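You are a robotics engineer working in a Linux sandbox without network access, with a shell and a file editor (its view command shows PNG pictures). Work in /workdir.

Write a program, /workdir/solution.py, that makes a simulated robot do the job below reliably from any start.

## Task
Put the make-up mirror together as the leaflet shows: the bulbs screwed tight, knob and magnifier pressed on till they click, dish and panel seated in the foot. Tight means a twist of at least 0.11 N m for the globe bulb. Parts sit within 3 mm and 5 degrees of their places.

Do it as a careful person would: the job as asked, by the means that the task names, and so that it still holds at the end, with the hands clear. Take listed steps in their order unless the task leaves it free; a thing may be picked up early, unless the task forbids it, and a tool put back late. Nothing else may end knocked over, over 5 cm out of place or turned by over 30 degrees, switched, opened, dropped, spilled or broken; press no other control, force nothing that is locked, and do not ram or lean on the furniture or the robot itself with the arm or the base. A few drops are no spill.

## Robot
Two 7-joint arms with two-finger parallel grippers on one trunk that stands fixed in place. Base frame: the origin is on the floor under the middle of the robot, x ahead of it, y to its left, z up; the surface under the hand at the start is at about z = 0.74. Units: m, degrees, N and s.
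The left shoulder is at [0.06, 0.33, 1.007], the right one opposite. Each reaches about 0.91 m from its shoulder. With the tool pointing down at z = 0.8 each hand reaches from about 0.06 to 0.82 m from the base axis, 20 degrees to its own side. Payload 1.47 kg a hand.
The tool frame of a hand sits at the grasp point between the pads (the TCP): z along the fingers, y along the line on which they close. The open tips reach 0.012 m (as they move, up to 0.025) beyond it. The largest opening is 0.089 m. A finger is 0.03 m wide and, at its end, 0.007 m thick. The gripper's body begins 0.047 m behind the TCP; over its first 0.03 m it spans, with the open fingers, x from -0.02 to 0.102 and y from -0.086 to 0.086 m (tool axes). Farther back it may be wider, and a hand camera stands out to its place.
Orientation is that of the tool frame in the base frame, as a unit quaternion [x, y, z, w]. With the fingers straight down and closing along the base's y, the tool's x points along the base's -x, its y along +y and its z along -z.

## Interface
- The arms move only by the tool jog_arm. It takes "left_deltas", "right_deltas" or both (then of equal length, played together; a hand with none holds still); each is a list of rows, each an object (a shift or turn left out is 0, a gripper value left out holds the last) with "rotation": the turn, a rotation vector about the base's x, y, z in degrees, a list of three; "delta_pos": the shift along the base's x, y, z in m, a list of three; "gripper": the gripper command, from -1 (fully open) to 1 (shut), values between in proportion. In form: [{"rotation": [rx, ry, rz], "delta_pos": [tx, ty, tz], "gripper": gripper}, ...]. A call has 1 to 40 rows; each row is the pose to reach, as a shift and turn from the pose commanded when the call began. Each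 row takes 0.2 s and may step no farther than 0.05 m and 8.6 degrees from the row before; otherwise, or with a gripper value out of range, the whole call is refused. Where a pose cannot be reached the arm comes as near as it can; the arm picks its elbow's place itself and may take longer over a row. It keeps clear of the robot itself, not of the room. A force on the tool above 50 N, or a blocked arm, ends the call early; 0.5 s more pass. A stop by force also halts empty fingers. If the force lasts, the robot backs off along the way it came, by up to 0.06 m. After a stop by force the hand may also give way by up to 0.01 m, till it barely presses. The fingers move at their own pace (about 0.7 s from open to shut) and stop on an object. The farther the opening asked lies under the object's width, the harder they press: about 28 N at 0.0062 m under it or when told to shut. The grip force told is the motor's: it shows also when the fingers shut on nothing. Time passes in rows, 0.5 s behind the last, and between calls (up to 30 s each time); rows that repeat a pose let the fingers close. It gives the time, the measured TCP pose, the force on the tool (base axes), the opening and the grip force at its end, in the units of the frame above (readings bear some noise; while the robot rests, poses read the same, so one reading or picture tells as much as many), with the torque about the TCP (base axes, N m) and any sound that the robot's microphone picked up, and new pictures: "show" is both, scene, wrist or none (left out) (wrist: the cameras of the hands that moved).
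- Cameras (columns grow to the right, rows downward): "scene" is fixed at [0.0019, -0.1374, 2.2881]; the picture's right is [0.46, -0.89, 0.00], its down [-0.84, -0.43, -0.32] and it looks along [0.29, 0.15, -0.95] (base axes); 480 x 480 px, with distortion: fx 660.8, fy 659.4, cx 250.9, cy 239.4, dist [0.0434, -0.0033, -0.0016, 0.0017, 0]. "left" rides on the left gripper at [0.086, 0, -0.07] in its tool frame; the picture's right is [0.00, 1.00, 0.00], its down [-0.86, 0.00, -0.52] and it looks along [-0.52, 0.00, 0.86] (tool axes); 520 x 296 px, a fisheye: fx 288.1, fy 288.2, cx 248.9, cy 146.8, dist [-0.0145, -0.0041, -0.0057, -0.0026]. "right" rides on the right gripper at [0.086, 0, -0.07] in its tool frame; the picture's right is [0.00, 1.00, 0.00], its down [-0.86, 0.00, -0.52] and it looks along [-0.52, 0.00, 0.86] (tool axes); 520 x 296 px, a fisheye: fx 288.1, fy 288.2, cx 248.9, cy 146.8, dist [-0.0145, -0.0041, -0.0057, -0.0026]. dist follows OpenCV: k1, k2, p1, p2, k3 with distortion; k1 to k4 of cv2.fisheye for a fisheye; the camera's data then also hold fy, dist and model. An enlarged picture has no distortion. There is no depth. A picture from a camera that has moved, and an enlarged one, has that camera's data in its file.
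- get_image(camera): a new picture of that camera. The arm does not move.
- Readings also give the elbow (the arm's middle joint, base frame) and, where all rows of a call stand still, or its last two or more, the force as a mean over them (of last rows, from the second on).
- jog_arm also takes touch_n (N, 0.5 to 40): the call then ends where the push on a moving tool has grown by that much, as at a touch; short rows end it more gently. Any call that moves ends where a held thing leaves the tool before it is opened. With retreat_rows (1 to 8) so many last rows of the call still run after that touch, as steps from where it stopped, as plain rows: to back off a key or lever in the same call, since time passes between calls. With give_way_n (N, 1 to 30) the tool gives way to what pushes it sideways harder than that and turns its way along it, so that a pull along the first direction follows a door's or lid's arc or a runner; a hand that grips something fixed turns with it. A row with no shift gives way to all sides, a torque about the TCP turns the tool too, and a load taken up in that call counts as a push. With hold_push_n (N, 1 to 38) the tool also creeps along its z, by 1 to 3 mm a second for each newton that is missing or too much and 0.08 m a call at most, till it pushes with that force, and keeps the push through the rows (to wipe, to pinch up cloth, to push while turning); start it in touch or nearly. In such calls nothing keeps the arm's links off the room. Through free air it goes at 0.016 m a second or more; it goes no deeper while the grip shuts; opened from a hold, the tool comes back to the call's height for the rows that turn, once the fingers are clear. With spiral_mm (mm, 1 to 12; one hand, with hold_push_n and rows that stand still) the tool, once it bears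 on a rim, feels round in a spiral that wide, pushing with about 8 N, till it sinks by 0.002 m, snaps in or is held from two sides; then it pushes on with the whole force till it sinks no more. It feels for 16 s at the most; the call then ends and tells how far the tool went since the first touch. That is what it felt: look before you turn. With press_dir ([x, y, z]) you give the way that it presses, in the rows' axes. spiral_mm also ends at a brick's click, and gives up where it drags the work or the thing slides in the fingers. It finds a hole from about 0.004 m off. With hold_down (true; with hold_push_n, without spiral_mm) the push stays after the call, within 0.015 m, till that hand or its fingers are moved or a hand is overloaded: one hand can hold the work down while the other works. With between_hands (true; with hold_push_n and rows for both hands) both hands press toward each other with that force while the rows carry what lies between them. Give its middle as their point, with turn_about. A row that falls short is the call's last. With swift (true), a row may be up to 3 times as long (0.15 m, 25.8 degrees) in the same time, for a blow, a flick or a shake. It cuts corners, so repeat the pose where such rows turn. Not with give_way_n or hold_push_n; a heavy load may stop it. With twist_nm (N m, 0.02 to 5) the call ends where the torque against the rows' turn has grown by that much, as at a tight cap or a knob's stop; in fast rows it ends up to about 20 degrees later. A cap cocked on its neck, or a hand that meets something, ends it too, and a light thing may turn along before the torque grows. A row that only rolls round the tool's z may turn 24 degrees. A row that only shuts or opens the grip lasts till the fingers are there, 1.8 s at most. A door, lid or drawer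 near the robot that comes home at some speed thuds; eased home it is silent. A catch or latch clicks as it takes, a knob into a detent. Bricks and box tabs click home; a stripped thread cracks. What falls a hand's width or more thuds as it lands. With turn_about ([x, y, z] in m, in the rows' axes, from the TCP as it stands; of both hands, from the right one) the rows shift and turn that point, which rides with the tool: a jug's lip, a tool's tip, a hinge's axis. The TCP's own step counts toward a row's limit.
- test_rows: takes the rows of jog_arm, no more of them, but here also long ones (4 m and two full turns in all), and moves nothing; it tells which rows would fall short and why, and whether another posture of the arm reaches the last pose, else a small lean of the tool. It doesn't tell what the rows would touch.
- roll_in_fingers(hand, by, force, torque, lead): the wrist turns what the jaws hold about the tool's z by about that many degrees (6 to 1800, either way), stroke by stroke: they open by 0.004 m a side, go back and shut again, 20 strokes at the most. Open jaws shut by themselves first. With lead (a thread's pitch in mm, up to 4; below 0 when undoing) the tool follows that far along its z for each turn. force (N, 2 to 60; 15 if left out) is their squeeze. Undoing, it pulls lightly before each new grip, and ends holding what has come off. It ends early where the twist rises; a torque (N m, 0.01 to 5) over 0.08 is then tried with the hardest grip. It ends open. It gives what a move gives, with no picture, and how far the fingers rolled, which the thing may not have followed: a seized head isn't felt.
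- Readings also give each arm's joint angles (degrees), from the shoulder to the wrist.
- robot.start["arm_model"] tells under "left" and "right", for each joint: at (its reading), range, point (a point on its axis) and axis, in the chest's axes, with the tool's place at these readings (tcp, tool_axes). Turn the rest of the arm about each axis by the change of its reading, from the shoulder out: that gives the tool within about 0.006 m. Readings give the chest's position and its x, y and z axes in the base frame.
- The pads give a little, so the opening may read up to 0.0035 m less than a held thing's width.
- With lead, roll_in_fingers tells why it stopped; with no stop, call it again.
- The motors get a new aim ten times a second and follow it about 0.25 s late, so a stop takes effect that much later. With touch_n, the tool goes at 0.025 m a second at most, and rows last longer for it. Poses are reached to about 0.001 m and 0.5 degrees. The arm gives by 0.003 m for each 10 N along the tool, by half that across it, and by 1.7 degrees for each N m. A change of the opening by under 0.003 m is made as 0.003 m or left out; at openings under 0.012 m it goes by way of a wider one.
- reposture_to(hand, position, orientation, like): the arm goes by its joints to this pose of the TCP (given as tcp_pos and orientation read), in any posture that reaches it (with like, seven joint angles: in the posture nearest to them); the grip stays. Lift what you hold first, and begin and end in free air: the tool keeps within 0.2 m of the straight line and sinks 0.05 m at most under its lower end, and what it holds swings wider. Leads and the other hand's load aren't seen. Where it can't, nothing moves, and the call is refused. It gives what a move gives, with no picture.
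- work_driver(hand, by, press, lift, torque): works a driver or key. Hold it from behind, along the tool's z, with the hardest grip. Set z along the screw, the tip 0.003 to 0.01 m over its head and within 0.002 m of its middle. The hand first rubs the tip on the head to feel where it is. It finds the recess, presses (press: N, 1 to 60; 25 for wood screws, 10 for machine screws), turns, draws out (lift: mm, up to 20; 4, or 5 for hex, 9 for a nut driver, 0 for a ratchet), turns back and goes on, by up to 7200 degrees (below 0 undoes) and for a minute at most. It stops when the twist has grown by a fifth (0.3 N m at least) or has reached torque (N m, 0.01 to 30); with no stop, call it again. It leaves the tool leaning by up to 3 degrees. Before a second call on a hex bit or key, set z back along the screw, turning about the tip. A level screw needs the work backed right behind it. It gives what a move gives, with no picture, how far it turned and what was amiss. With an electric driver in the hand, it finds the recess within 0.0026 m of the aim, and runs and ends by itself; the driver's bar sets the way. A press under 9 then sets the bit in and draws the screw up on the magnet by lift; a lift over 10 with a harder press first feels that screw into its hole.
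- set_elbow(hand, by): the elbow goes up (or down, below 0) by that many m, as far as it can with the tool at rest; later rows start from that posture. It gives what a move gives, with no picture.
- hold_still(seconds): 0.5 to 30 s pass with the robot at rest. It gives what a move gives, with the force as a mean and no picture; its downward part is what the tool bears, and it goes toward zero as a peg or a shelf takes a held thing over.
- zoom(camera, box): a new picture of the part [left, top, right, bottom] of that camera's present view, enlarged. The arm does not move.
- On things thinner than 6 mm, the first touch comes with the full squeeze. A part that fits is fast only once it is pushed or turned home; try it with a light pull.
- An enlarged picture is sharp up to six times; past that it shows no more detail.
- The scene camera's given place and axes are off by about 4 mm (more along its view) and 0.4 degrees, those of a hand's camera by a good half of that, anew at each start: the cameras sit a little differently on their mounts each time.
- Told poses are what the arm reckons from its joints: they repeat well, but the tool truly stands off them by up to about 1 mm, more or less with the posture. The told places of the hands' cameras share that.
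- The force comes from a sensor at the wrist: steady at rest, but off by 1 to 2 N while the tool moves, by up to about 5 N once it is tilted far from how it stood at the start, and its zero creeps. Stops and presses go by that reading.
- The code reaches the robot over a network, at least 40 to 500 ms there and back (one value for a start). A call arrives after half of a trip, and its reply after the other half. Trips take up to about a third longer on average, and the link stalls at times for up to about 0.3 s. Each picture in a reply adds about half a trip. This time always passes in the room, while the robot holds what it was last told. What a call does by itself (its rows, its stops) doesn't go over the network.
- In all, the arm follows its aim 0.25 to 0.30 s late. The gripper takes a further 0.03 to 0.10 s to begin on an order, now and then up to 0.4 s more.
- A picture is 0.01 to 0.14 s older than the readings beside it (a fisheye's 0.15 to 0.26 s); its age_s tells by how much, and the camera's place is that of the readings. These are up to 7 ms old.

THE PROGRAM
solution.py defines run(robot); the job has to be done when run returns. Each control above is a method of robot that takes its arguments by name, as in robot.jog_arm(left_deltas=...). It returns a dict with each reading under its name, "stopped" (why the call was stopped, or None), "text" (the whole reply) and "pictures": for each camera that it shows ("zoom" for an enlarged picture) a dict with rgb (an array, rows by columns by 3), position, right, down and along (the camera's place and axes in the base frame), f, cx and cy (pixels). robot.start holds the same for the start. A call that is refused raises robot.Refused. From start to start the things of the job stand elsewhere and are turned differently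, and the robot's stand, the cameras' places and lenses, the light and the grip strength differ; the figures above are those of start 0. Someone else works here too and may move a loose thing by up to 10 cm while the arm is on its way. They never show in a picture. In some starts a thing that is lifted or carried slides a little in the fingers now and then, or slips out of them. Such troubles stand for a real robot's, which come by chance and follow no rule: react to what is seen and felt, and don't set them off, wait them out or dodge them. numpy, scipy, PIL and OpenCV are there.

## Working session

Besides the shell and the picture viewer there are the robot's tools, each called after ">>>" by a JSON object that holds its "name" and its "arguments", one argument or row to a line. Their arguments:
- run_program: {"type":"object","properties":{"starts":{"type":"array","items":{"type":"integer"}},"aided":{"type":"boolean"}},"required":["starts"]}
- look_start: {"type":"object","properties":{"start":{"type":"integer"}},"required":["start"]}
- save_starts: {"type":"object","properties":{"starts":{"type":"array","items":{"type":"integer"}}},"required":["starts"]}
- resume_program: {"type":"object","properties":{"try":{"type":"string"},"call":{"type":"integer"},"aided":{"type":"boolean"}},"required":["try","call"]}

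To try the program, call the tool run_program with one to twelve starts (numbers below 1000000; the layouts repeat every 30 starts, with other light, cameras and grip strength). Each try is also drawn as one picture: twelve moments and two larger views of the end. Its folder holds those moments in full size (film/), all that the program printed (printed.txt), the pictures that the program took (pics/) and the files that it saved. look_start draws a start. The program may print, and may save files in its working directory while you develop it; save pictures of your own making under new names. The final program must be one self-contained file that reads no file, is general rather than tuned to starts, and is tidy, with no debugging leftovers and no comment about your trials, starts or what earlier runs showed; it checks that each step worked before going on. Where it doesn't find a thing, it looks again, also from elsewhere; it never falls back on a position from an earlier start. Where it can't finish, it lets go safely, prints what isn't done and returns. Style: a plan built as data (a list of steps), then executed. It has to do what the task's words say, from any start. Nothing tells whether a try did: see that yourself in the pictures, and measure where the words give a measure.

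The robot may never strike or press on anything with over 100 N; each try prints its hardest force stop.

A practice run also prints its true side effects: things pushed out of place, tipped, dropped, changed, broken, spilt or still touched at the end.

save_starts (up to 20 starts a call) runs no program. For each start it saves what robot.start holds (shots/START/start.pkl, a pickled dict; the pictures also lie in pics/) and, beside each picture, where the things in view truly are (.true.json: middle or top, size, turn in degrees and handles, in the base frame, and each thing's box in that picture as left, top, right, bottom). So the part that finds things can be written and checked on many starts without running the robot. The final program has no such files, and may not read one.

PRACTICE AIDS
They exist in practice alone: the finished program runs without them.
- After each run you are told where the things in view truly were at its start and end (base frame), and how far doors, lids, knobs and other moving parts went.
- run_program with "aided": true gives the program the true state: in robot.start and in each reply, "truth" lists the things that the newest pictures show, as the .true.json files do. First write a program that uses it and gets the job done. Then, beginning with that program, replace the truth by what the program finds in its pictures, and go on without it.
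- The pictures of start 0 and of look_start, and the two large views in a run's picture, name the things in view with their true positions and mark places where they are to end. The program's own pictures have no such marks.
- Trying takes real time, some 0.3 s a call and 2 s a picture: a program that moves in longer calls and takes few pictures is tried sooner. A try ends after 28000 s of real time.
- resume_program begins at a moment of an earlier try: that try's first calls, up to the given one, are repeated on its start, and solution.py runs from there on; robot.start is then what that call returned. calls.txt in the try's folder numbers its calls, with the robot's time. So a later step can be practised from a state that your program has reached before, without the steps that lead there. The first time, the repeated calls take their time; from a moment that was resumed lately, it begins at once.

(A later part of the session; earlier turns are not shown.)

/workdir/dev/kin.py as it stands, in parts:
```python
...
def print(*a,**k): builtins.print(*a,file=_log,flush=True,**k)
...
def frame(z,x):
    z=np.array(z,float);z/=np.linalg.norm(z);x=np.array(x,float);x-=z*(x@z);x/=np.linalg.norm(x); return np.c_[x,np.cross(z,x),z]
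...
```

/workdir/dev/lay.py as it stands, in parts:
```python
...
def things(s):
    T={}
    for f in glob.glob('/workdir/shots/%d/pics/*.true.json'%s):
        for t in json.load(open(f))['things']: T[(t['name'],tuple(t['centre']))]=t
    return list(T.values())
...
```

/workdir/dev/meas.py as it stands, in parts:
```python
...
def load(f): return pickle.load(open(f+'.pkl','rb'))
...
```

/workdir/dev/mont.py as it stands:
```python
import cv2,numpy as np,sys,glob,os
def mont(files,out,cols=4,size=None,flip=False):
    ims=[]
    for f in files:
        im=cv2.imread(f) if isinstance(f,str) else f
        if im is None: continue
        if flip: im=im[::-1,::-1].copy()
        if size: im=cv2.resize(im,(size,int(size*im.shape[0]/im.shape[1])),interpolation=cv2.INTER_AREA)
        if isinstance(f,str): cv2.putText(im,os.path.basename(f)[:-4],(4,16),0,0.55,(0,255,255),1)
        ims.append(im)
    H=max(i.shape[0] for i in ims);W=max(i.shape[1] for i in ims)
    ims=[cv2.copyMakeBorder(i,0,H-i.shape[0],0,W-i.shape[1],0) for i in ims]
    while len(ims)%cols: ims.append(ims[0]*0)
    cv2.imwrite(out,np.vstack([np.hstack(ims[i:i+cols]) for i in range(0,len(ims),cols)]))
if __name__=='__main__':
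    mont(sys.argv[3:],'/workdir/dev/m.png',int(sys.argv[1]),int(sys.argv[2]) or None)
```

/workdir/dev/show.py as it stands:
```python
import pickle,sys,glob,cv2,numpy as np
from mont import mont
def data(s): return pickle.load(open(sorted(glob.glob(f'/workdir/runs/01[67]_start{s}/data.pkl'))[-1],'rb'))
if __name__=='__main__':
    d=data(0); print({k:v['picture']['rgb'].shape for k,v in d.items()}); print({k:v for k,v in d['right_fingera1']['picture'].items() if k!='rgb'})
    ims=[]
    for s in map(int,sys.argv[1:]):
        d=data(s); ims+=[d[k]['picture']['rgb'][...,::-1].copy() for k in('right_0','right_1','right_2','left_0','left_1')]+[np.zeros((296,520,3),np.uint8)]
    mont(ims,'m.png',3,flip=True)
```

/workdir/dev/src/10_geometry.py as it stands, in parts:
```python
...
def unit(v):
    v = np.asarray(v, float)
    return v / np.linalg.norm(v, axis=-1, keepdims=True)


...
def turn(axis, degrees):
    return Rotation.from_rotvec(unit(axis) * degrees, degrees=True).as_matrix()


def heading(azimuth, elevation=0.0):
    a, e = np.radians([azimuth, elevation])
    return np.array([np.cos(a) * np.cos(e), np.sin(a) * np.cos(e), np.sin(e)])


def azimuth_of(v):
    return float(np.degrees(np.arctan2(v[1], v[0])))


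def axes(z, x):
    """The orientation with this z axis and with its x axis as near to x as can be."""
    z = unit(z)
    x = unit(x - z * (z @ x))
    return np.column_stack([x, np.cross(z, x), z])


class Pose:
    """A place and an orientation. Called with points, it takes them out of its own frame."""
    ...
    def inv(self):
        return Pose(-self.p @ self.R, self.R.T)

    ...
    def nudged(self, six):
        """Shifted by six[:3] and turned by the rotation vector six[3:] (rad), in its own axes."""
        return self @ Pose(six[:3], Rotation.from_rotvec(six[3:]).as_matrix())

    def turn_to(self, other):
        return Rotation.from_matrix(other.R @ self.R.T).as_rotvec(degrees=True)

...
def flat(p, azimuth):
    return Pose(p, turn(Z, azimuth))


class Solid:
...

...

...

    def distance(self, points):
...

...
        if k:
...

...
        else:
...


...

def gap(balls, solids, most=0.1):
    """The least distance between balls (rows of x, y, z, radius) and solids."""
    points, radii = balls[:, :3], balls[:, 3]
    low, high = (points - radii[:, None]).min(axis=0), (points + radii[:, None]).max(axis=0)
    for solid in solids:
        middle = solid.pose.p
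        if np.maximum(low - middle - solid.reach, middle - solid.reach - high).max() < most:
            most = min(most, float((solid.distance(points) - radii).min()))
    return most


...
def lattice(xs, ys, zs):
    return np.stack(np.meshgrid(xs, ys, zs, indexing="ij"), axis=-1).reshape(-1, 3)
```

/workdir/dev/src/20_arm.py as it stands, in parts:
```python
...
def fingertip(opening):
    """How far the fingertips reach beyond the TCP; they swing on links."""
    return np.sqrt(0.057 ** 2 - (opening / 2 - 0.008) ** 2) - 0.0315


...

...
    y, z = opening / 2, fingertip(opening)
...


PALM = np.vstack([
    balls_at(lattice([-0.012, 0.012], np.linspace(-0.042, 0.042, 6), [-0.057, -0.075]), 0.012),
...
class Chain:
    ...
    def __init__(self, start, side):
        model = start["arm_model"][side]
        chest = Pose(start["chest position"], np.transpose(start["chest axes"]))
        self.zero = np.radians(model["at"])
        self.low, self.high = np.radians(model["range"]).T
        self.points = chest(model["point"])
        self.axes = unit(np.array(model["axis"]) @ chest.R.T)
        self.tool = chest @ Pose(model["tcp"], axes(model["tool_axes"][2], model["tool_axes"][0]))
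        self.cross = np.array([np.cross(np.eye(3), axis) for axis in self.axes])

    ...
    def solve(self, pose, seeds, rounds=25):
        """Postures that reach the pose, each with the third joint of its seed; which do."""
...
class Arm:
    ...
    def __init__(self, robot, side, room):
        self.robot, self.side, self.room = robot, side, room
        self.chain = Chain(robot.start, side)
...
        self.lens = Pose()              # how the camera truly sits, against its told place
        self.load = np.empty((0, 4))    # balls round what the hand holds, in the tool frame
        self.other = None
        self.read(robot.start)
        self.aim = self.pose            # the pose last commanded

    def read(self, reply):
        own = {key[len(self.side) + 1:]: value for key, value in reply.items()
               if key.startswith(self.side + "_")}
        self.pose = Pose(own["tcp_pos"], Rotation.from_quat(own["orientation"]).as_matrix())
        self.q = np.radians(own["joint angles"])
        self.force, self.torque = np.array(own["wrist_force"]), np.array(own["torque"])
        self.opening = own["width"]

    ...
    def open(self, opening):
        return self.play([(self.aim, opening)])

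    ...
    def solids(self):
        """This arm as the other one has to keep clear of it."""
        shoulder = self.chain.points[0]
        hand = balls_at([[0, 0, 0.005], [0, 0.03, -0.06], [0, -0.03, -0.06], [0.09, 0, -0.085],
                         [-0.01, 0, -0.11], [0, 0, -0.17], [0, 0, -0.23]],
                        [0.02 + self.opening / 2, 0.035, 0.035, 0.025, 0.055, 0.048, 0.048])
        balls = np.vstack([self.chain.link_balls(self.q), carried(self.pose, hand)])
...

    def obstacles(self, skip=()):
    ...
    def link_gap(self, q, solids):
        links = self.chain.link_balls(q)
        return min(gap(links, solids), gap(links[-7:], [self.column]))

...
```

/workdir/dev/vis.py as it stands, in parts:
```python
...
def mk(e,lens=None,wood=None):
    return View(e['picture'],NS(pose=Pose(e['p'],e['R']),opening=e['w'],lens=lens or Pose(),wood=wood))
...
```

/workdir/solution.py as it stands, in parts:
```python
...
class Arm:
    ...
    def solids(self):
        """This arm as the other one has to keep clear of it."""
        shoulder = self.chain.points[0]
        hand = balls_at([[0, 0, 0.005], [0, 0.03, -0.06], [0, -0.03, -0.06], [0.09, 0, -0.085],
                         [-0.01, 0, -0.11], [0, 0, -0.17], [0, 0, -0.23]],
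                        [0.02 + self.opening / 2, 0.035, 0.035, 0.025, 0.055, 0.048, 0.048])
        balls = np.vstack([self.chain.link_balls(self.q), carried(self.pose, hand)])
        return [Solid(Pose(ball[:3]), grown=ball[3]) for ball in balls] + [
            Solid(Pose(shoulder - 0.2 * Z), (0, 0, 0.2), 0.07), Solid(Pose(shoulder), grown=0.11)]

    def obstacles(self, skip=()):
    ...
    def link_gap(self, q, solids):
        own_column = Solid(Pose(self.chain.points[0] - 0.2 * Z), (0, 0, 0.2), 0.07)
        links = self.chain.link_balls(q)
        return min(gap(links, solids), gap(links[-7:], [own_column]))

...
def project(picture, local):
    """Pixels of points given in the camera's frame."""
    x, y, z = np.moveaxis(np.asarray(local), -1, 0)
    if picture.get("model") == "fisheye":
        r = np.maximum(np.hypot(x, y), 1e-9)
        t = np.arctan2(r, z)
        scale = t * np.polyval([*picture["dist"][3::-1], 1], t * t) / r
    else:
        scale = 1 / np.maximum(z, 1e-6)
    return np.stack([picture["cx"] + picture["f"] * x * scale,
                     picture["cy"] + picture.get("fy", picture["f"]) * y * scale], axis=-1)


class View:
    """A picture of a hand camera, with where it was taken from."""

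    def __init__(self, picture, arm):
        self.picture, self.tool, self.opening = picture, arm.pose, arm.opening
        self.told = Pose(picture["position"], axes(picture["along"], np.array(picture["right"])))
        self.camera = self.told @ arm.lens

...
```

```bash
cd /workdir/dev; python3 - <<'E'
s=open('src/10_geometry.py').read()
a=s.index('class Solid:'); b=s.index('def gap(')
s=s[:a]+'''class Solid:
    """A box, a cylinder round its z axis or a ball: round in none, two or three axes."""

    def __init__(self, pose, half, rounded=0):
        self.pose, self.half, self.rounded = pose, np.array(half, float), rounded
        self.reach = np.abs(pose.R) @ self.half if rounded < 3 else self.half

    def moved(self, pose, grown=0.0):
        return Solid(pose @ self.pose, self.half + grown, self.rounded)

    def distance(self, points):
        local = (points - self.pose.p) @ self.pose.R
        d = np.abs(local) - self.half
        if self.rounded:
            d = d[:, self.rounded - 1:]
            d[:, 0] = np.linalg.norm(local[:, :self.rounded], axis=1) - self.half[0]
        return np.linalg.norm(np.maximum(d, 0), axis=1) + np.minimum(d.max(axis=1), 0)

    def hides(self, points, eye):
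        """Which of the points cannot be seen from the eye because of this solid."""
        start, way = (points - self.pose.p) @ self.pose.R, (eye - points) @ self.pose.R + 1e-12
        half, k = np.maximum(self.half - 0.0002, 0), self.rounded
        ends = (-half - start) / way, (half - start) / way
        enter, leave = np.minimum(*ends), np.maximum(*ends)
        if k:
            a, b = (way[:, :k] ** 2).sum(axis=1), (start * way)[:, :k].sum(axis=1)
            c = (start[:, :k] ** 2).sum(axis=1) - half[0] ** 2
            root = np.sqrt(np.maximum(b * b - a * c, 0))
            enter[:, 0], leave[:, 0] = (-b - root) / a, (-b + root) / a
        return np.maximum(enter.max(axis=1), 0) < np.minimum(leave.min(axis=1), 1)

    def outline(self, eye):
        """Points along the edges and the contour as seen from the eye, and their directions."""
        eye, (x, y, z) = self.pose.inv()(eye), self.half
        if self.rounded == 3:
            share = (x / np.linalg.norm(eye)) ** 2
            points, ways = circle(x * np.sqrt(max(1 - share, 0.01)))
            R = axes(eye, np.array([0.8, 0.53, 0.28]))
            parts = [(points @ R.T + share * eye, ways @ R.T)]
        elif self.rounded == 2:
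            points, ways = circle(x)
            parts = [(points + end * Z, ways) for end in {-z, z}]
            spread = np.degrees(np.arccos(min(1.0, x / (np.hypot(*eye[:2]) + 1e-9))))
            sides = [x * heading(azimuth_of(eye) + s * spread) for s in (-1, 1) if z and spread]
            parts += [stroke(side - z * Z, side + z * Z) for side in sides]
        else:
            corners = lattice(*[sorted({-h, h}) for h in self.half])
            parts = [stroke(a, b) for i, a in enumerate(corners) for b in corners[:i]
                     if np.count_nonzero(a - b) == 1]
        points, ways = (np.vstack(part) for part in zip(*parts))
        return self.pose(points), ways @ self.pose.R.T


def stroke(a, b):
    count = int(np.ceil(np.sqrt(distance(a, b) / 0.0004)))
    shares = 0.04 + 0.92 * (np.arange(count) + 0.5) / count
    return a + np.outer(shares, np.subtract(b, a)), np.tile(unit(np.subtract(b, a)), (count, 1))


def circle(radius):
    around = np.linspace(0, 2 * np.pi, int(np.sqrt(radius / 1e-5)), endpoint=False)
    spokes = np.column_stack([np.cos(around), np.sin(around), 0 * around])
    return radius * spokes, np.cross(Z, spokes)


def block(xs, ys, zs=(0, 0)):
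    low, high = np.array([xs, ys, zs], float).T
    return Solid(Pose((low + high) / 2), np.abs(high - low) / 2)


def drum(radius, zs=(0, 0), at=(0, 0)):
    return Solid(Pose([*at, np.mean(zs)]), (radius, radius, np.ptp(zs) / 2), 2)


def ball(radius, at=(0, 0, 0)):
    return Solid(Pose(at), (radius,) * 3, 3)


'''+s[b:]
open('src/10_geometry.py','w').write(s)
E
cat > src/30_view.py <<'E'
# ------------------------------------------------------------------------------- pictures

def project(picture, local):
    """Pixels of points given in the camera's frame."""
    x, y, z = np.moveaxis(np.asarray(local), -1, 0)
    if picture.get("model") == "fisheye":
        r = np.maximum(np.hypot(x, y), 1e-9)
        t = np.minimum(np.arctan2(r, z), 1.3)
        scale = t * np.polyval([*picture["dist"][3::-1], 1], t * t) / r
    else:
        scale = 1 / np.maximum(z, 1e-6)
    return np.stack([picture["cx"] + picture["f"] * x * scale,
                     picture["cy"] + picture.get("fy", picture["f"]) * y * scale], axis=-1)


def sample(image, pixels):
    """The image's values at pixels, given as an array of rows by columns by 2."""
    return cv2.remap(image, pixels.astype(np.float32), None, cv2.INTER_LINEAR,
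                     borderMode=cv2.BORDER_REPLICATE)


def tints(rgb):
    """Lightness, blueness and greenness, on scales along which the light only shifts them."""
    r, g, b = np.moveaxis(np.log(rgb + 4), -1, 0)
    return np.stack([(r + g + b) / 3, b - r, g - (r + b) / 2], axis=-1)


def ramp(value, none, full):
    return np.clip((value - none) / (full - none), 0, 1)


COLOURS = {     # how well tints, taken against those of the table's wood, go with each colour
    "wood": lambda l, b, g: ramp(np.abs(b), 0.14, 0.08) * ramp(np.abs(g), 0.08, 0.04),
    "white": lambda l, b, g: (ramp(b + 0.2 * ramp(l, 0.45, 0.65), 0.05, 0.14) * ramp(b, 0.5, 0.38)
                              * ramp(l, -0.5, -0.15) * ramp(g, -0.14, -0.08)),
    "blue": lambda l, b, g: ramp(b, 0.4, 0.55) * ramp(l, -1.1, -0.8),
    "pink": lambda l, b, g: ramp(g, -0.17, -0.3),
    "copper": lambda l, b, g: ramp(g, -0.03, -0.065) * ramp(g, -0.3, -0.2) * ramp(b, 0.1, 0.0),
    "dark": lambda l, b, g: ramp(l, -0.3, -0.7)}


class View:
    """A picture of a hand camera, with where it was taken from."""

    def __init__(self, picture, arm):
        self.picture, self.tool, self.opening = picture, arm.pose, arm.opening
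        self.told = Pose(picture["position"], axes(picture["along"], np.array(picture["right"])))
        self.camera = self.told @ arm.lens
        self.rgb = picture["rgb"].astype(np.float32)
        self.screens = [solid.moved(arm.pose, 0.001) for solid in finger_solids(arm.opening)]
        self.wood = self.find_wood() if arm.wood is None else arm.wood
        light, blue, green = self.wood
        usual = np.exp(light + np.array([-blue / 2, green, blue / 2]) - green / 3)
        mix = np.array([[1 / 3, 1 / 3, 1 / 3], [-0.7, 0, 0.7], [-0.5, 1, -0.5]], np.float32)
        self.tones = (self.rgb / usual.astype(np.float32)) @ mix.T
        self.softened = {}

    def find_wood(self):
        """The tints of the table: the warmest colour that covers much of the picture."""
        seen = tints(cv2.GaussianBlur(self.rgb, (0, 0), 2)).reshape(-1, 3)
        seen = seen[seen[:, 0] > np.percentile(seen[:, 0], 40)]
        return np.median(seen[np.abs(seen[:, 1] - np.percentile(seen[:, 1], 20)) < 0.05], axis=0)

    def pixels(self, points):
        return project(self.picture, self.camera.inv()(points))

    def density(self, points):
        """Pixels to a metre at these points."""
        return self.picture["f"] / np.linalg.norm(points - self.camera.p, axis=-1)

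    def shows(self, points, screens=()):
        pixels, size = self.pixels(points), self.rgb.shape[1::-1]
        shown = ((pixels > 2) & (pixels < np.subtract(size, 3))).all(axis=1)
        for solid in [*self.screens, *screens]:
            shown[shown] = ~solid.hides(points[shown], self.camera.p)
        return shown

    def soft(self, blur):
        level = max(0, int(round(2 * np.log2(blur / 0.8))))
        if level not in self.softened:
            self.softened[level] = cv2.GaussianBlur(self.tones, (0, 0), 0.8 * 2 ** (level / 2))
        return self.softened[level]

    def colours(self, points, size):
        """Tints against the wood at a grid of points, each taken over a spot of that size."""
        blur = max(0.6, size * self.density(points.mean(axis=(0, 1))))
        seen = sample(cv2.GaussianBlur(self.rgb, (0, 0), blur), self.pixels(points))
        return np.moveaxis(tints(seen) - self.wood, -1, 0)

    def edges_near(self, points, ways, reach):
        """For points on an expected edge: its normal in the picture, how far along the normal
        the likeliest true edge lies (pixels), how clear it is (0 to 1) and the width searched."""
        pixels = self.pixels(points)
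        along = unit(self.pixels(points + 1e-4 * ways) - pixels + 1e-12)
        normals = along[:, ::-1] * [1, -1]
        width = max(1.3, reach * float(np.median(self.density(points))))
        blur = max(0.8, width / 5)
        count = int(np.ceil(3 * width / blur)) + 3
        steps = 0.7 * blur * np.arange(-count, count + 1)
        across = pixels[:, None] + steps[:, None] * normals[:, None]
        profile = np.mean([sample(self.soft(blur), across + blur * side * along[:, None])
                           for side in (-3, -1.5, 0, 1.5, 3)], axis=0)
        slope = np.linalg.norm(profile[:, 2:] - profile[:, :-2], axis=2)
        before, peak, after = slope[:, :-2], slope[:, 1:-1], slope[:, 2:]
        offsets = steps[2:-2] + 0.35 * blur * (before - after) / np.minimum(
            before - 2 * peak + after, -1e-6)
        clear = peak ** 2 / (peak ** 2 + 0.035 ** 2) * ((peak > before) & (peak >= after))
        likely = np.sqrt(peak) * clear * np.exp(-0.5 * (offsets / width) ** 2)
        best = np.arange(len(points)), likely.argmax(axis=1)
        return normals, np.clip(offsets[best], steps[0], steps[-1]), clear[best], width


class Sighting:
    """Where a thing was found, how much of its outline was in view and how much of it matched."""

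    def __init__(self, pose, seen=0.0, match=0.0):
        self.pose, self.seen, self.match = pose, seen, match


def fit(outline, guess, views, slack, reach=0.002, screens=()):
    """Moves the guess till the outline lies on the edges in the views.

    outline(view, pose) gives points, their directions and the solids that may hide them, all in
    the thing's frame; slack is how far off the guess may be in its own axes (m and degrees).
    """
    slack = np.concatenate([slack[:3], np.radians(slack[3:])]) + 1e-7
    six, found = np.zeros(6), Sighting(guess)
    for width in np.geomspace(reach, 0.0002, 7):
        pose, rows, seen, matched = guess.nudged(six), [], [], []
        nearby = [guess.nudged(six + 1e-5 * e) for e in np.eye(6)]
        for view in views:
            points, ways, body = outline(view, pose)
            own = ~np.any([solid.hides(points, pose.inv()(view.camera.p)) for solid in body]
                          or [np.zeros(len(points))], axis=0)
            shown = own & view.shows(pose(points), screens)
            if shown.sum() < 6:
                continue
            points, ways = points[shown], ways[shown] @ pose.R.T
            normals, offsets, clear, searched = view.edges_near(pose(points), ways, width)
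            pixels = view.pixels(pose(points))
            slopes = np.stack([((view.pixels(other(points)) - pixels) * normals).sum(axis=1)
                               for other in nearby], axis=1) * 1e5
            rows.append(np.column_stack([slopes / searched, offsets / searched, clear]))
            seen.append(shown.sum() / own.sum())
            matched += list(clear * (np.abs(offsets) < searched))
        if not rows:
            return Sighting(guess)
        rows, step = np.vstack(rows), np.zeros(6)
        slopes, offsets, clear = rows[:, :6], rows[:, 6], rows[:, 7]
        for spread in (1.0, 0.7, 0.5, 0.5):
            weights = 4 * clear / (1 + ((offsets - slopes @ step) / spread) ** 2)
            step = np.linalg.solve((slopes.T * weights) @ slopes + np.diag(slack ** -2),
                                   (slopes.T * weights) @ offsets - six / slack ** 2)
        six = six + step
        found = Sighting(guess.nudged(six), max(seen), float(np.mean(matched)))
    return found


class Kind:
    """A kind of thing: its body, the marks by which it is known, and its colours.

    Its frame lies in the face that is looked at, with z out of it. colours holds rows of a
    colour, a weight (below 0 where that colour is ruled out) and points in that face.
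    """

    def __init__(self, name, body, marks, colours, period=360, cell=0.0015):
        self.name, self.body, self.marks, self.colours = name, body, marks, colours
        self.period, self.cell = period, cell

    def outline(self, view, pose):
        eye = pose.inv()(view.camera.p)
        return *map(np.vstack, zip(*[mark.outline(eye) for mark in self.marks])), self.body

    def solids(self, pose, grown=0.0):
        return [solid.moved(pose, grown) for solid in self.body]

    def colour_match(self, view, pose):
        """From 0 to 1: how well the colours in the view go with the thing at that pose."""
        total, weights = 0.0, 1e-6
        for colour, weight, points in self.colours:
            points = pose(points)[view.shows(pose(points))]
            if len(points):
                share = COLOURS[colour](*view.colours(points[None], self.cell / 2)).mean()
                total += abs(weight) * (share if weight > 0 else 1 - share)
                weights += abs(weight)
        return total / weights

    def scan(self, view, plane, span, turns=180, count=3, screens=()):
        """The likeliest poses in a plane, up to span (m, in x and y) from its middle and up to
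        turns degrees from its x axis."""
        points, ways = map(np.vstack, zip(*[mark.outline(1e3 * Z) for mark in self.marks]))
        keep = (np.abs(points[:, 2]) < 0.004) & (np.abs(ways[:, 2]) < 0.5)
        points, ways = points[keep], ways[keep]
        size = np.linalg.norm(np.vstack([points, *[c[2] for c in self.colours]]), axis=1).max()
        rim = int(size / self.cell) + 2
        xs, ys = (np.arange(-n, n + 1) * self.cell
                  for n in (np.multiply(span, np.ones(2)) / self.cell).astype(int) + rim)
        grid = plane(lattice(xs, ys, [0])).reshape(len(xs), len(ys), 3)
        shown = view.shows(grid.reshape(-1, 3), screens).reshape(len(xs), len(ys))
        if not shown.any():
            return []
        shown = cv2.erode(shown.astype(np.float32), np.ones((3, 3)))
        top = sample(view.soft(0.5 * self.cell * view.density(plane.p)), view.pixels(grid))
        slope = np.gradient(top, axis=0) + 1j * np.gradient(top, axis=1)
        grain = (slope ** 2).sum(axis=2) / ((np.abs(slope) ** 2).sum(axis=2) + 0.03 ** 2)
        tint = view.colours(grid, self.cell / 2)
        layers = [(-grain.real, points, (ways[:, 0] + 1j * ways[:, 1]) ** 2),
                  (-grain.imag, points, (ways[:, 0] + 1j * ways[:, 1]) ** 2 / 1j)]
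        layers += [(weight * (COLOURS[colour](*tint) - (weight < 0)), spots, None)
                   for colour, weight, spots in self.colours]
        layers = [(cv2.GaussianBlur((image * shown).astype(np.float32), (0, 0), 0.8), *rest)
                  for image, *rest in layers]
        step = np.degrees(2.2 * self.cell / size)
        half = min(turns, self.period / 2)
        yaws = np.linspace(-half, half, 2 * int(np.ceil(half / step)) + 1)
        scores = np.zeros((len(yaws), len(xs), len(ys)), np.float32)
        for score, yaw in zip(scores, yaws):
            for image, spots, phases in layers:
                kernel = np.zeros((2 * rim + 1,) * 2, np.float32)
                cells = np.round((spots @ turn(Z, yaw).T)[:, :2] / self.cell).astype(int) + rim
                values = 1 if phases is None else 1.5 * (phases * np.exp(2j * np.radians(yaw))).real
                np.add.at(kernel, tuple(cells.T), values / len(spots))
                score += cv2.filter2D(image, -1, kernel, borderType=cv2.BORDER_CONSTANT)
        scores = scores[:, rim:-rim, rim:-rim]
        best = scores.max(axis=0)
        peaks = np.argwhere((best == maximum_filter(best, 7)) & (best > 0.4))
        peaks = sorted(peaks, key=lambda peak: -best[tuple(peak)])[:count]
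        return [plane @ flat([xs[i + rim], ys[j + rim], 0], yaws[scores[:, i, j].argmax()])
                for i, j in peaks]
E
cat > src/40_kinds.py <<'E'

# ------------------------------------------------------------------------------ the parts

TABLE = 0.74
TRAY_FLOOR = 0.744


def both(half):
    return -half, half


def spots(xs, ys):
    return lattice(xs, ys, [0])


def ring(radius):
    return circle(radius)[0][::2]


SLOT, RECESS, SHAFT = np.array([[0, 0.014, 0], [-0.036, -0.03, 0], [0.036, -0.03, 0]])
FOOT = Kind(
    "foot",
    [block(both(0.1), both(0.057), (-0.034, 0)), drum(0.003, (0, 0.01), SHAFT[:2])],
    [block(both(0.1), both(0.057)), block(both(0.036), (0.0075, 0.0205)),
     block((-0.063, -0.009), (-0.048, -0.012))],
    [("white", 0.7, np.vstack([spots(both(0.088), [-0.045, 0, 0.045]),
                               spots([-0.04, 0, 0.04], [0.032, 0.047]), spots([0.01], [-0.04])])),
     ("white", -0.3, spots(np.linspace(-0.028, 0.028, 5), [0.014]))], cell=0.003)

SOCKETS = spots(both(0.086), [-0.08, 0, 0.08])
PEG = np.array([0.026, -0.07, 0])
TAB_END = np.array([0, -0.148, -0.009])
PANEL = Kind(
    "panel",
    [block(both(0.11), both(0.12), (-0.018, 0)), block(both(0.035), (-0.148, -0.12), (-0.015, -0.003))],
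    [block(both(0.11), both(0.12)), block(both(0.062), both(0.106)),
     block(both(0.035), (-0.148, -0.11), (-0.003, -0.003)),
     *[drum(0.0132, at=socket[:2]) for socket in SOCKETS]],
    [("white", 0.7, spots([-0.1, -0.072, 0.072, 0.1], [-0.11, -0.05, -0.03, 0.03, 0.05, 0.11])),
     ("white", -0.3, SOCKETS), ("copper", 0.1, spots([-0.025, 0, 0.025], [-0.14]))], cell=0.003)

HOLES = spots([-0.062, 0, 0.062], [0.015, 0.072])
TRAY = Kind(
    "tray",
    [block(both(0.082), (-0.0035, 0.0905), (-0.017, 0)),
     block(both(0.115), both(0.1075), (-0.017, -0.013)),
     *[block(both(0.115), (s * 0.1035, s * 0.1075), (-0.017, 0.001)) for s in (-1, 1)],
     *[block((s * 0.111, s * 0.115), both(0.1075), (-0.017, 0.001)) for s in (-1, 1)]],
    [block(both(0.115), both(0.1075), (0.001, 0.001)), block(both(0.082), (-0.0035, 0.0905))],
    [("blue", 0.7, np.vstack([spots(both(0.103), np.linspace(-0.09, 0.09, 6)),
                              spots(np.linspace(-0.07, 0.07, 5), [-0.095, -0.025])])),
     ("blue", -0.3, spots([-0.07, -0.03, 0.03, 0.07], [0.01, 0.045, 0.08]))], cell=0.003)

KNOB = Kind("knob", [drum(0.0125, (-0.017, 0))], [drum(0.0125, (-0.017, 0))],
            [("copper", 0.6, np.vstack([ring(0.004), ring(0.009)])), ("pink", -0.2, ring(0.016)),
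             ("white", -0.2, ring(0.004))], period=0)
DISH = Kind("dish", [block(both(0.026), both(0.017), (-0.024, 0))], [block(both(0.026), both(0.017))],
            [("pink", 1.0, spots(np.linspace(-0.022, 0.022, 5), [-0.013, 0, 0.013]))], period=180)
MAGNIFIER = Kind("magnifier", [drum(0.026, (-0.014, 0))], [drum(0.026), drum(0.023)],
                 [("dark", 0.6, ring(0.0247)), ("wood", -0.2, ring(0.012)),
                  ("blue", -0.2, ring(0.012))], period=0)
GLOBE = Kind("bulb", [ball(0.0165)], [ball(0.0165)],
             [("white", 0.7, np.vstack([ring(0.004), ring(0.011)])), ("white", -0.3, ring(0.024))],
             period=0)
LEAFLET = Kind(
    "leaflet", [block(both(0.215), (0, 0.2), (0, 0.27))], [block(both(0.21), (0, 0))],
    [("white", 0.5, spots(np.linspace(-0.2, 0.2, 21), [0.007, 0.014])),
     ("wood", 0.3, spots(np.linspace(-0.2, 0.2, 21), [-0.012, -0.024])),
     ("wood", 0.2, spots([-0.245, -0.225, 0.225, 0.245], [-0.005, 0.008]))], cell=0.004)
E
python3 - <<'E'
s=open('/workdir/dev/src/20_arm.py').read()
s=s.replace('''PALM = np''','''def finger_solids(opening):
    """The fingers as they stand in the camera's way."""
    y, z = opening / 2, fingertip(opening)
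    parts = [(0.016, y, y + 0.007, z - 0.045, z), (0.009, y + 0.007, y + 0.0135, z - 0.045, z - 0.009),
             (0.016, y - 0.001, y + 0.028, z - 0.075, z - 0.036)]
    return [block((-x, x), (s * inner, s * outer), zs) for x, inner, outer, *zs in parts
            for s in (-1, 1)]


PALM = np''')
s=s.replace("""        return [Solid(Pose(ball[:3]), grown=ball[3]) for ball in balls] + [
            Solid(Pose(shoulder - 0.2 * Z), (0, 0, 0.2), 0.07), Solid(Pose(shoulder), grown=0.11)]
""","""        return [ball(row[3], row[:3]) for row in balls] + [self.column, ball(0.11, shoulder)]
""")
s=s.replace("""        own_column = Solid(Pose(self.chain.points[0] - 0.2 * Z), (0, 0, 0.2), 0.07)
""","").replace("[own_column]","[self.column]")
s=s.replace("""        self.lens = Pose()  ""","""        self.column = drum(0.07, (0, self.chain.points[0, 2]), self.chain.points[0, :2])
        self.wood = None                # the table's tints as this camera sees them
        self.lens = Pose()  """)
open('/workdir/dev/src/20_arm.py','w').write(s)
E
cat >> vis.py <<'E'
def truth(s):
    N={}
    for t in things(s):
        n=t['name'].split()[-1]; c=np.array(t['centre'])
        if n=='bulb':
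            ax=heading(t['yaw'],t['tilt']-90) if t['tilt']>5 else -Z
            N.setdefault(n,[]).append(Pose(c-.008*ax,axes(ax,np.array([.3,.2,.9]))))
        elif n=='foot': N[n]=flat([*c[:2],.774],t['yaw'])
        elif n=='panel': N[n]=flat([*c[:2],.788],t['yaw'])@Pose([0,.014,0])
        elif n=='tray': N[n]=flat([*c[:2],.757],t['yaw']+90)
        elif n=='leaflet': N[n]=flat([*c[:2],.74],t['yaw'])@Pose([0,-.0965,0])
        elif n!='rest': N[n]=flat(c+[0,0,{'knob':.0085,'dish':.012,'magnifier':.007}[n]],t['yaw'])
    return N
def draw(v,items,scale=1,gamma=.7):
    im=cv2.resize((255*(v.rgb[...,::-1]/255)**gamma).astype(np.uint8),None,fx=scale,fy=scale,interpolation=cv2.INTER_CUBIC)
    for outline,pose in items:
        P,T,body=outline(v,pose); ok=v.shows(pose(P),[b.moved(pose) for b in body])
        for p in (v.pixels(pose(P[ok]))+.5)*scale-.5: cv2.circle(im,(int(p[0]*16),int(p[1]*16)),12,(0,255,0),-1,cv2.LINE_AA,4)
    return im
def views_of(s,lens={}):
    d=data(s); V={}
    for side in('right','left'):
        w=mk(d[side+'_1']).wood
        for k in d:
            if k.startswith(side): V[k]=mk(d[k],lens.get(side),w)
    return V
np.set_printoptions(precision=2,suppress=True,linewidth=170)
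E
cat > t2.py <<'E'
from vis import *
for s in map(int,sys.argv[1:]):
    V=views_of(s); T=truth(s); t0=time.time(); out=[]
    for K,z,keys in((FOOT,.774,['right_2','left_0','left_1']),(PANEL,.788,['left_0','left_1']),(TRAY,.757,['right_0','right_1']),(KNOB,.76,['right_0','right_1']),(DISH,.766,['right_0','right_1']),(MAGNIFIER,.756,['right_0','right_1']),(LEAFLET,.74,['left_1','right_1'])):
        R=[]
        for k in keys:
            big=K.cell>.002
            for g in K.scan(V[k],flat([.5,.1 if big else -.2,z],-90*(K is LEAFLET)),(.5,.3) if K is LEAFLET else (.3,.5) if big else (.3,.3),turns=40 if K is LEAFLET else 180):
                f=fit(K.outline,g,[V[k]],[.005,.005,.003,0,0,5 if K.period else 0]); f.col=K.colour_match(V[k],f.pose); R.append(f)
        R.sort(key=lambda f:-(f.match+f.col)*min(1,f.seen/.7))
        if not R: out.append(K.name+' NONE'); continue
        f=R[0]; o=[g for g in R if distance(g.pose.p,f.pose.p)>.02 and g.seen>.5]
        t=T.get(K.name)
        e='%s %.0f'%((1000*(f.pose.p-t.p)).round().astype(int),(azimuth_of(f.pose.x)-azimuth_of(t.x)+K.period/2)%K.period-K.period/2 if K.period else 0) if t else '?'
        out.append('%s %s m%.2f c%.2f |%s'%(K.name[:4],e,f.match,f.col,'%.2f,%.2f'%(o[0].match,o[0].col) if o else ''))
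    print(s,' '.join(out),'%.0fs'%(time.time()-t0))
E
python3 t2.py 0 1 2 3 4 5 7
```

```text
0 foot [-1 -2  9] -0 m0.96 c1.00 |0.48,0.84 pane [-1 -1  6] 0 m0.96 c0.97 |0.63,0.78 tray [ -2  -5 -11] -1 m0.66 c0.95 |0.31,0.75 knob [-2 -3 -6] 0 m0.90 c1.00 |0.54,0.20 dish [-4 -4 -2] 1 m0.90 c1.00 |0.52,0.40 magn [-2 -3 -3] 0 m0.86 c0.99 |0.50,0.63 leaf [ 2 -2  0] 0 m0.92 c0.99 |0.88,0.98 31s
1 foot [ 1 -2 -1] 0 m0.97 c1.00 |0.68,1.00 pane [ 0 -1 -3] -1 m0.96 c0.92 |0.64,0.79 tray [-1 -3 -5] -0 m0.72 c0.91 |0.61,0.74 knob [ 1 -3 -1] 0 m0.86 c1.00 |0.63,0.20 dish [ 3 -5 -8] -0 m0.93 c1.00 |0.96,0.00 magn [ 0 -2  2] 0 m0.96 c1.00 |0.56,0.78 leaf [ 5 25  0] 0 m0.95 c0.98 |0.91,1.00 31s
2 foot [1 0 2] 0 m0.96 c1.00 |0.51,0.84 pane [ 2 -3  0] -0 m0.94 c0.99 |0.55,0.76 tray [ 2  0 -6] -0 m0.72 c1.00 |0.34,0.81 knob [ 3  2 -6] 0 m0.93 c1.00 |0.64,0.20 dish [ 2  1 -8] 0 m0.95 c0.97 |0.54,0.60 magn [ 2  1 -2] 0 m0.94 c1.00 |0.57,0.73 leaf [ 6 -7  0] -1 m0.88 c1.00 |0.77,0.86 31s
3 foot [-3 -1 -3] 1 m0.97 c1.00 |0.36,0.96 pane [-3 -1  2] -0 m0.95 c1.00 |0.73,0.86 tray [ -2  -1 -13] 0 m0.72 c0.97 |0.40,0.78 knob [-1 -1 -7] 0 m0.92 c1.00 |0.65,0.20 dish [-8  1 -2] 2 m0.91 c1.00 |0.41,0.39 magn [-3  0  1] 0 m0.97 c1.00 |0.54,0.82 leaf [4 0 0] 0 m0.84 c1.00 |0.65,0.77 31s
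4 foot [-1 -1  3] 0 m0.98 c1.00 |0.53,0.88 pane [ 0 -1  1] 0 m0.96 c0.91 |0.55,0.71 tray [-2 -2 -2] 0 m0.71 c0.98 |0.38,0.81 knob [ 1 -2 -6] 0 m0.82 c1.00 |0.69,0.45 dish [-2 -4  0] 1 m0.87 c1.00 |0.81,0.11 magn [-1 -3  2] 0 m0.65 c0.93 |0.48,0.69 leaf [4 5 0] -0 m0.89 c0.95 |0.89,0.95 30s
5 foot [-3 -3  0] -0 m0.94 c1.00 |0.49,0.88 pane [-1 -2  0] 0 m0.91 c1.00 |0.50,0.70 tray [-4 -4 -8] 0 m0.82 c0.96 |0.57,0.57 knob [-1 -5 -7] 0 m0.92 c1.00 |0.67,0.20 dish [-5 -4 -6] 1 m0.90 c1.00 |0.82,0.60 magn [-5 -1  1] 0 m0.75 c0.72 |0.21,1.00 leaf [  4 -14   0] 0 m0.85 c0.94 |0.61,0.33 32s
7 foot [-1 -5 -1] -1 m0.96 c1.00 |0.54,0.88 pane [-1 -5 -4] -0 m0.96 c1.00 |0.63,0.84 tray [-2 -3 -9] 0 m0.66 c0.97 |0.37,0.87 knob [-2 -1 -5] 0 m0.91 c1.00 |0.62,0.20 dish [ -3  -2 -10] 2 m0.92 c1.00 |0.44,0.41 magn [-2 -2  2] 0 m0.91 c0.99 |0.56,0.79 leaf ? m0.88 c0.91 |0.27,0.76 32s
```

```bash
cd /workdir/dev; cat > cal.py <<'E'
from vis import *
# params mm
names=['padtip','padfar','outx','outy','tipz','pady','dmid','dclosed']
par=np.array([1.,15,16,7,0.5,0,0,0])
def feats(w,p):
    a1,a2,a3,a4,a5,py,dm,dc=p/1000
    y=w/2; t=fingertip(w)+(dm if .01<w<.05 else dc if w<.01 else 0); L=[]
    for s in(1,-1):
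        if w>.01:
            L+=[stroke(np.array([-.0105,s*(y+py),t-a1]),[.0105,s*(y+py),t-a1]),stroke(np.array([-a2,s*(y+py),t-.028]),[-a2,s*(y+py),t-.005])]
        L+=[stroke(np.array([a3,s*(y+a4),t-.016]),[a3,s*(y+a4),t-.004]),stroke(np.array([.015,s*(y+.003),t-a5]),[.015,s*(y+.006),t-a5])]
    return [np.vstack(q) for q in zip(*L)]
def calib(vs,p):
    for v in vs: v.screens=[]; v.camera=v.told
    def outline(v,pose):
        P,T=feats(v.opening,p); M=v.told.inv()@v.tool; return M(P),T@M.R.T,[]
    g=vs[0].told; six=[.004,.004,.005,.4,.4,.4]
    f=fit(outline,g,vs,six,reach=.004); f=fit(outline,f.pose,vs,six,reach=.0005) if 0 else f
    return (g.inv()@f.pose).inv(),f,outline
if __name__=='__main__':
  ims=[]
  for s in range(20):
    V=views_of(s)
    for side in('right','left'):
        vs=[V[f'{side}_finger{k}'] for k in('a1','a-1','b0','c0')]
        r=[]
        for sub in(vs[:2],vs):
            L,f,o=calib(sub,par); r.append('%s %s m%.2f'%(L.p*1000,Rotation.from_matrix(L.R).as_rotvec(degrees=True),f.match))
        if s<8: print(s,side,*r)
        if s in(0,7) and side=='left': ims+=[draw(v,[(o,f.pose)]) for v in vs]
  mont(ims,'m.png',4,size=400)
E
python3 cal.py
```

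```text
0 right [ 1.3  -0.42 -1.62] [ 0.18  0.16 -0.13] m0.61 [ 1.29 -0.31 -1.53] [ 0.31  0.17 -0.13] m0.72
0 left [ 0.16 -0.53  7.74] [ 0.05 -0.06  0.08] m0.73 [-0.24 -0.57  7.98] [ 0.13  0.1  -0.01] m0.71
1 right [ 0.66 -0.84 -0.31] [ 0.2   0.1  -0.18] m0.76 [ 0.73 -1.25  0.21] [ 0.11  0.09 -0.11] m0.70
1 left [ 1.54  1.1  -1.  ] [ 0.18 -0.23  0.09] m0.81 [ 0.85  1.74 -1.17] [ 0.56  0.05 -0.05] m0.77
2 right [0.07 0.04 0.57] [ 0.37 -0.08 -0.21] m0.72 [0.62 0.3  0.75] [ 0.63 -0.19  0.01] m0.71
2 left [ 0.75 -1.47  1.35] [ 0.33 -0.04  0.07] m0.77 [ 0.01 -0.4   1.14] [ 1.01  0.24 -0.14] m0.68
3 right [-0.07  2.09 -3.45] [ 0.14  0.3  -0.17] m0.79 [ 0.59  1.8  -3.09] [0.07 0.06 0.01] m0.79
3 left [ 0.19 -0.09  5.35] [0.15 0.02 0.08] m0.71 [0.25 0.31 5.29] [0.44 0.01 0.12] m0.75
4 right [-0.83 -0.62  4.81] [ 0.08  0.26 -0.03] m0.59 [-0.92 -0.59  5.05] [ 0.2   0.29 -0.06] m0.62
4 left [-0.14 -0.84  2.37] [0.26 0.06 0.24] m0.72 [-1.39 -0.21  2.56] [ 0.88  0.36 -0.24] m0.66
5 right [ 1.22  2.99 -0.63] [ 0.13  0.18 -0.28] m0.80 [ 1.71  4.27 -1.01] [ 0.86  0.01 -0.09] m0.79
5 left [-0.21  0.32  0.7 ] [0.31 0.05 0.31] m0.70 [-0.92  0.62  0.87] [0.55 0.24 0.05] m0.64
6 right [ 2.26 -0.6  -3.19] [ 0.27  0.03 -0.37] m0.79 [ 2.76 -0.78 -2.76] [ 0.3  -0.14 -0.2 ] m0.69
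6 left [ 1.7  -0.25  2.47] [ 0.05 -0.09  0.14] m0.76 [ 0.6  -0.34  2.63] [ 0.07  0.39 -0.  ] m0.77
7 right [ 1.4   1.52 -0.04] [ 0.28 -0.02 -0.07] m0.75 [ 1.63  1.89 -0.1 ] [ 0.5  -0.11  0.01] m0.72
7 left [ 3.53  0.59 -1.74] [ 0.17 -0.03  0.13] m0.71 [ 3.52  0.54 -1.47] [ 0.23 -0.05  0.05] m0.72
```

View /workdir/dev/m.png

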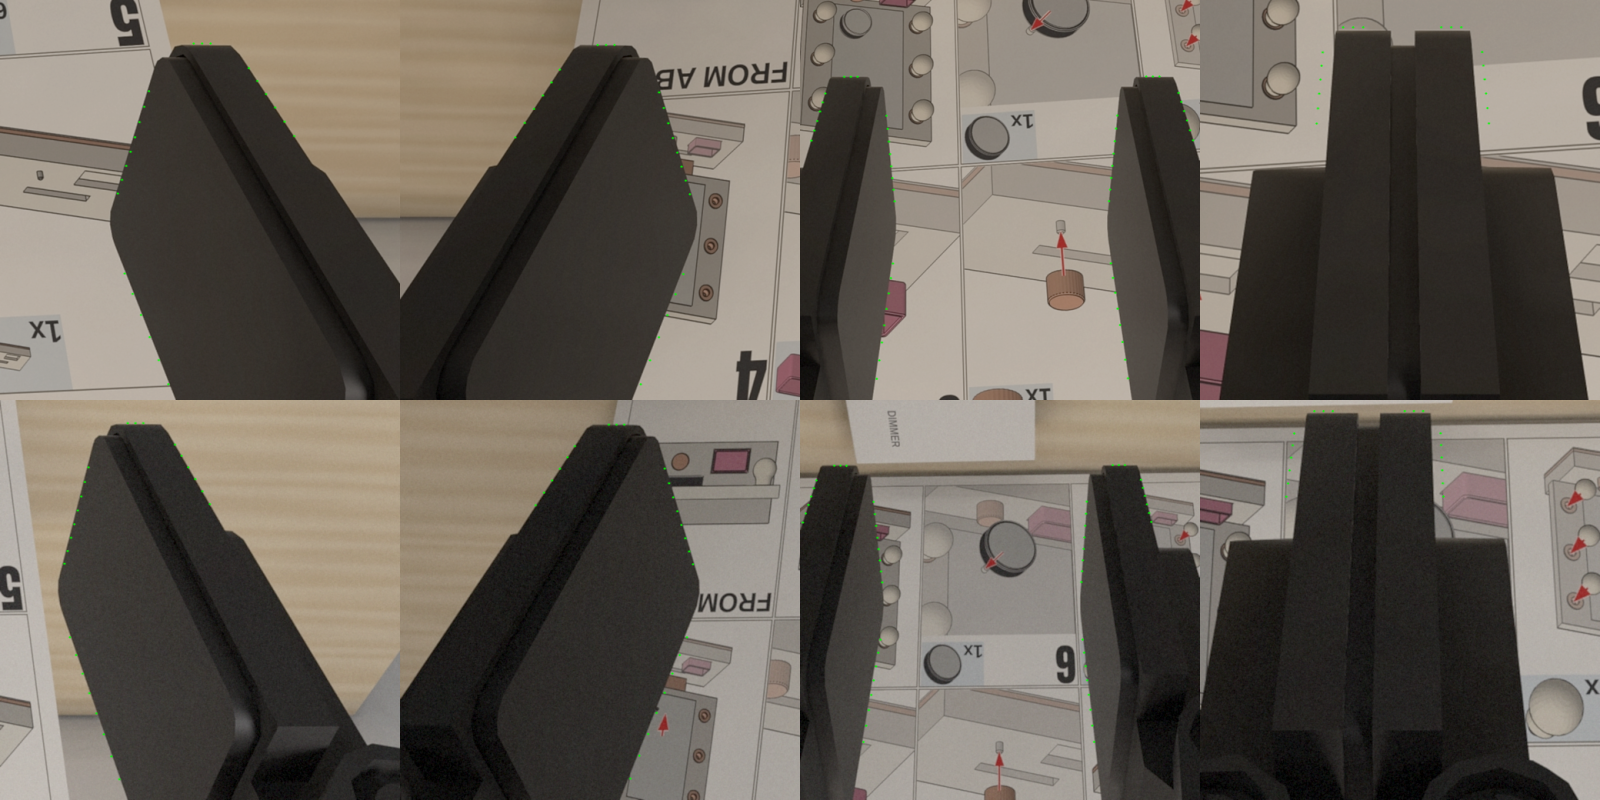

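```bash
cd /workdir/dev; cat > cal2.py <<'E'
from cal import *
import cal
cams=[]
for s in range(20):
    V=views_of(s)
    for side in('right','left'):
        vs=[V[f'{side}_finger{k}'] for k in('a1','a-1','b0')]
        L,f,o=calib(vs,par); g=vs[0].told; E=g.inv()@f.pose
        cams.append([vs,np.r_[E.p,Rotation.from_matrix(E.R).as_rotvec()],s,side])
p=par.copy(); NP=7
for it,width in enumerate([.001,.0007,.0005,.0003,.0002,.0002,.0002]):
    A=np.zeros((NP+240,NP+240)); b=np.zeros(NP+240); res=[]
    for ci,(vs,six,_,_) in enumerate(cams):
        for v in vs:
            def W(p,six): P,T=feats(v.opening,p); M=v.told.nudged(six)@v.told.inv()@v.tool; return M(P),T@M.R.T
            P,T=W(p,six); ok=v.shows(P); n,off,cl,_=v.edges_near(P,T,width); px=v.pixels(P)
            J=np.zeros((len(P),NP+240))
            for k in range(NP): J[:,k]=((v.pixels(W(p+1e-6*np.eye(8)[k],six)[0])-px)*n).sum(1)*1e6 if len(W(p+1e-6*np.eye(8)[k],six)[0])==len(P) else 0
            for k in range(6): J[:,NP+6*ci+k]=((v.pixels(W(p,six+1e-6*np.eye(6)[k])[0])-px)*n).sum(1)*1e6
            w=ok*cl/(1+(off/(width*8000))**2)*4
            A+=(J.T*w)@J; b+=(J.T*w)@off; res+=list(off[ok])
        sg=np.r_[.0015,.0015,.004,[np.radians(.2)]*3]; i=NP+6*ci
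        A[i:i+6,i:i+6]+=np.diag(sg**-2); b[i:i+6]-=six/sg**2
    A[:NP,:NP]+=np.eye(NP)/1**2; b[:NP]-=(p-par)[:NP]
    x=np.linalg.solve(A,b); p[:NP]+=x[:NP]
    for ci,c in enumerate(cams): c[1]=c[1]+x[NP+6*ci:NP+6*ci+6]
    print(dict(zip(names,p.round(2))),np.percentile(np.abs(res),[50,90]))
S=np.array([c[1] for c in cams])*[1e3,1e3,1e3,57.3,57.3,57.3]; print(S.mean(0),S.std(0)); print(np.sqrt(np.diag(np.linalg.inv(A)))[:NP+6]*np.r_[[1]*NP,1e3,1e3,1e3,57.3,57.3,57.3])
pickle.dump({(c[2],c[3]):c[1] for c in cams},open('lens.pkl','wb'))
E
sed -i 's/t-.028\]),\[-a2,s\*(y+py),t-.005\]/t-.0285]),[-a2,s*(y+py),t-.005]/' cal.py; python3 cal2.py
```

```text
{'padtip': np.float64(1.13), 'padfar': np.float64(14.85), 'outx': np.float64(15.81), 'outy': np.float64(7.04), 'tipz': np.float64(1.42), 'pady': np.float64(0.08), 'dmid': np.float64(-0.03), 'dclosed': np.float64(0.0)} [0.84 2.53]
{'padtip': np.float64(1.04), 'padfar': np.float64(14.94), 'outx': np.float64(15.72), 'outy': np.float64(7.04), 'tipz': np.float64(1.43), 'pady': np.float64(0.08), 'dmid': np.float64(-0.04), 'dclosed': np.float64(0.0)} [0.2  0.63]
{'padtip': np.float64(0.98), 'padfar': np.float64(14.97), 'outx': np.float64(15.68), 'outy': np.float64(7.04), 'tipz': np.float64(1.41), 'pady': np.float64(0.08), 'dmid': np.float64(-0.05), 'dclosed': np.float64(0.0)} [0.2  0.59]
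{'padtip': np.float64(0.91), 'padfar': np.float64(15.03), 'outx': np.float64(15.62), 'outy': np.float64(7.04), 'tipz': np.float64(1.41), 'pady': np.float64(0.08), 'dmid': np.float64(-0.05), 'dclosed': np.float64(0.0)} [0.19 0.57]
{'padtip': np.float64(0.88), 'padfar': np.float64(15.04), 'outx': np.float64(15.61), 'outy': np.float64(7.04), 'tipz': np.float64(1.4), 'pady': np.float64(0.08), 'dmid': np.float64(-0.05), 'dclosed': np.float64(0.0)} [0.19 0.55]
{'padtip': np.float64(0.87), 'padfar': np.float64(15.05), 'outx': np.float64(15.6), 'outy': np.float64(7.04), 'tipz': np.float64(1.4), 'pady': np.float64(0.08), 'dmid': np.float64(-0.05), 'dclosed': np.float64(0.0)} [0.18 0.55]
{'padtip': np.float64(0.88), 'padfar': np.float64(15.05), 'outx': np.float64(15.61), 'outy': np.float64(7.04), 'tipz': np.float64(1.4), 'pady': np.float64(0.08), 'dmid': np.float64(-0.05), 'dclosed': np.float64(0.0)} [0.18 0.55]
[-0.68 -0.27 -1.34 -0.05 -0.04  0.02] [1.48 1.23 2.65 0.22 0.21 0.14]
[0.36 0.1  0.1  0.01 0.34 0.   0.02 0.1  0.24 0.33 0.08 0.04 0.02]
```

```bash
cd /workdir/dev; cat >> vis.py <<'E'
_L=pickle.load(open('/workdir/dev/lens.pkl','rb'))
def lenses(s): return {side:Pose().nudged(_L[s,side]).inv() for side in('left','right')}
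E
python3 - <<'E'
from vis import *
import collections
for cal in(0,1):
  R=collections.defaultdict(list)
  for s in range(20):
    V=views_of(s,lenses(s) if cal else {}); T=truth(s)
    for K,keys in((FOOT,['right_0','right_2','left_0','left_1']),(PANEL,['right_2','left_0','left_1'])):
        for k in keys:
            f=fit(K.outline,T[K.name],[V[k]],[.01,.01,.01,0,0,5],reach=.004)
            if f.seen>.75 and f.match>.8: R[K.name,k].append(np.r_[1000*(f.pose.p-T[K.name].p),T[K.name].turn_to(f.pose)[2]])
  for k,e in R.items(): print(cal,k,len(e),np.median(e,0),np.std(e,0))
E
```

```text
0 ('foot', 'right_0') 14 [-0.1  -2.34 -0.2   0.28] [2.13 1.78 2.88 0.34]
0 ('foot', 'right_2') 20 [-0.72 -2.46 -0.32  0.11] [1.95 1.7  2.38 0.39]
0 ('foot', 'left_0') 16 [-1.12 -1.86  3.69  0.12] [1.45 1.37 2.5  0.25]
0 ('panel', 'right_2') 17 [-0.46 -1.72 -2.42 -0.18] [2.28 1.36 2.8  0.3 ]
0 ('panel', 'left_0') 20 [-0.31 -1.32  0.35 -0.13] [1.55 1.64 2.5  0.37]
0 ('foot', 'left_1') 13 [-0.23 -1.34  2.02  0.04] [1.93 1.84 2.14 0.34]
0 ('panel', 'left_1') 7 [-0.12 -0.97  1.33 -0.09] [1.84 1.97 2.56 0.46]
1 ('foot', 'right_0') 13 [-0.2  -0.76 -0.37  0.15] [0.77 0.64 0.98 0.28]
1 ('foot', 'right_2') 20 [-0.33 -1.27 -0.05  0.15] [0.88 0.79 0.65 0.33]
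1 ('foot', 'left_0') 16 [-0.05 -1.08 -0.23  0.25] [1.06 0.64 1.19 0.28]
1 ('panel', 'right_2') 17 [-0.38 -0.69 -2.87 -0.21] [0.85 0.6  0.95 0.26]
1 ('panel', 'left_0') 20 [-0.08 -0.74 -1.91 -0.13] [1.22 0.64 0.86 0.33]
1 ('foot', 'left_1') 13 [ 0.21 -0.88 -0.33  0.11] [1.17 0.6  0.85 0.36]
1 ('panel', 'left_1') 7 [-0.2  -0.53 -2.64  0.03] [1.52 0.36 1.16 0.37]
```

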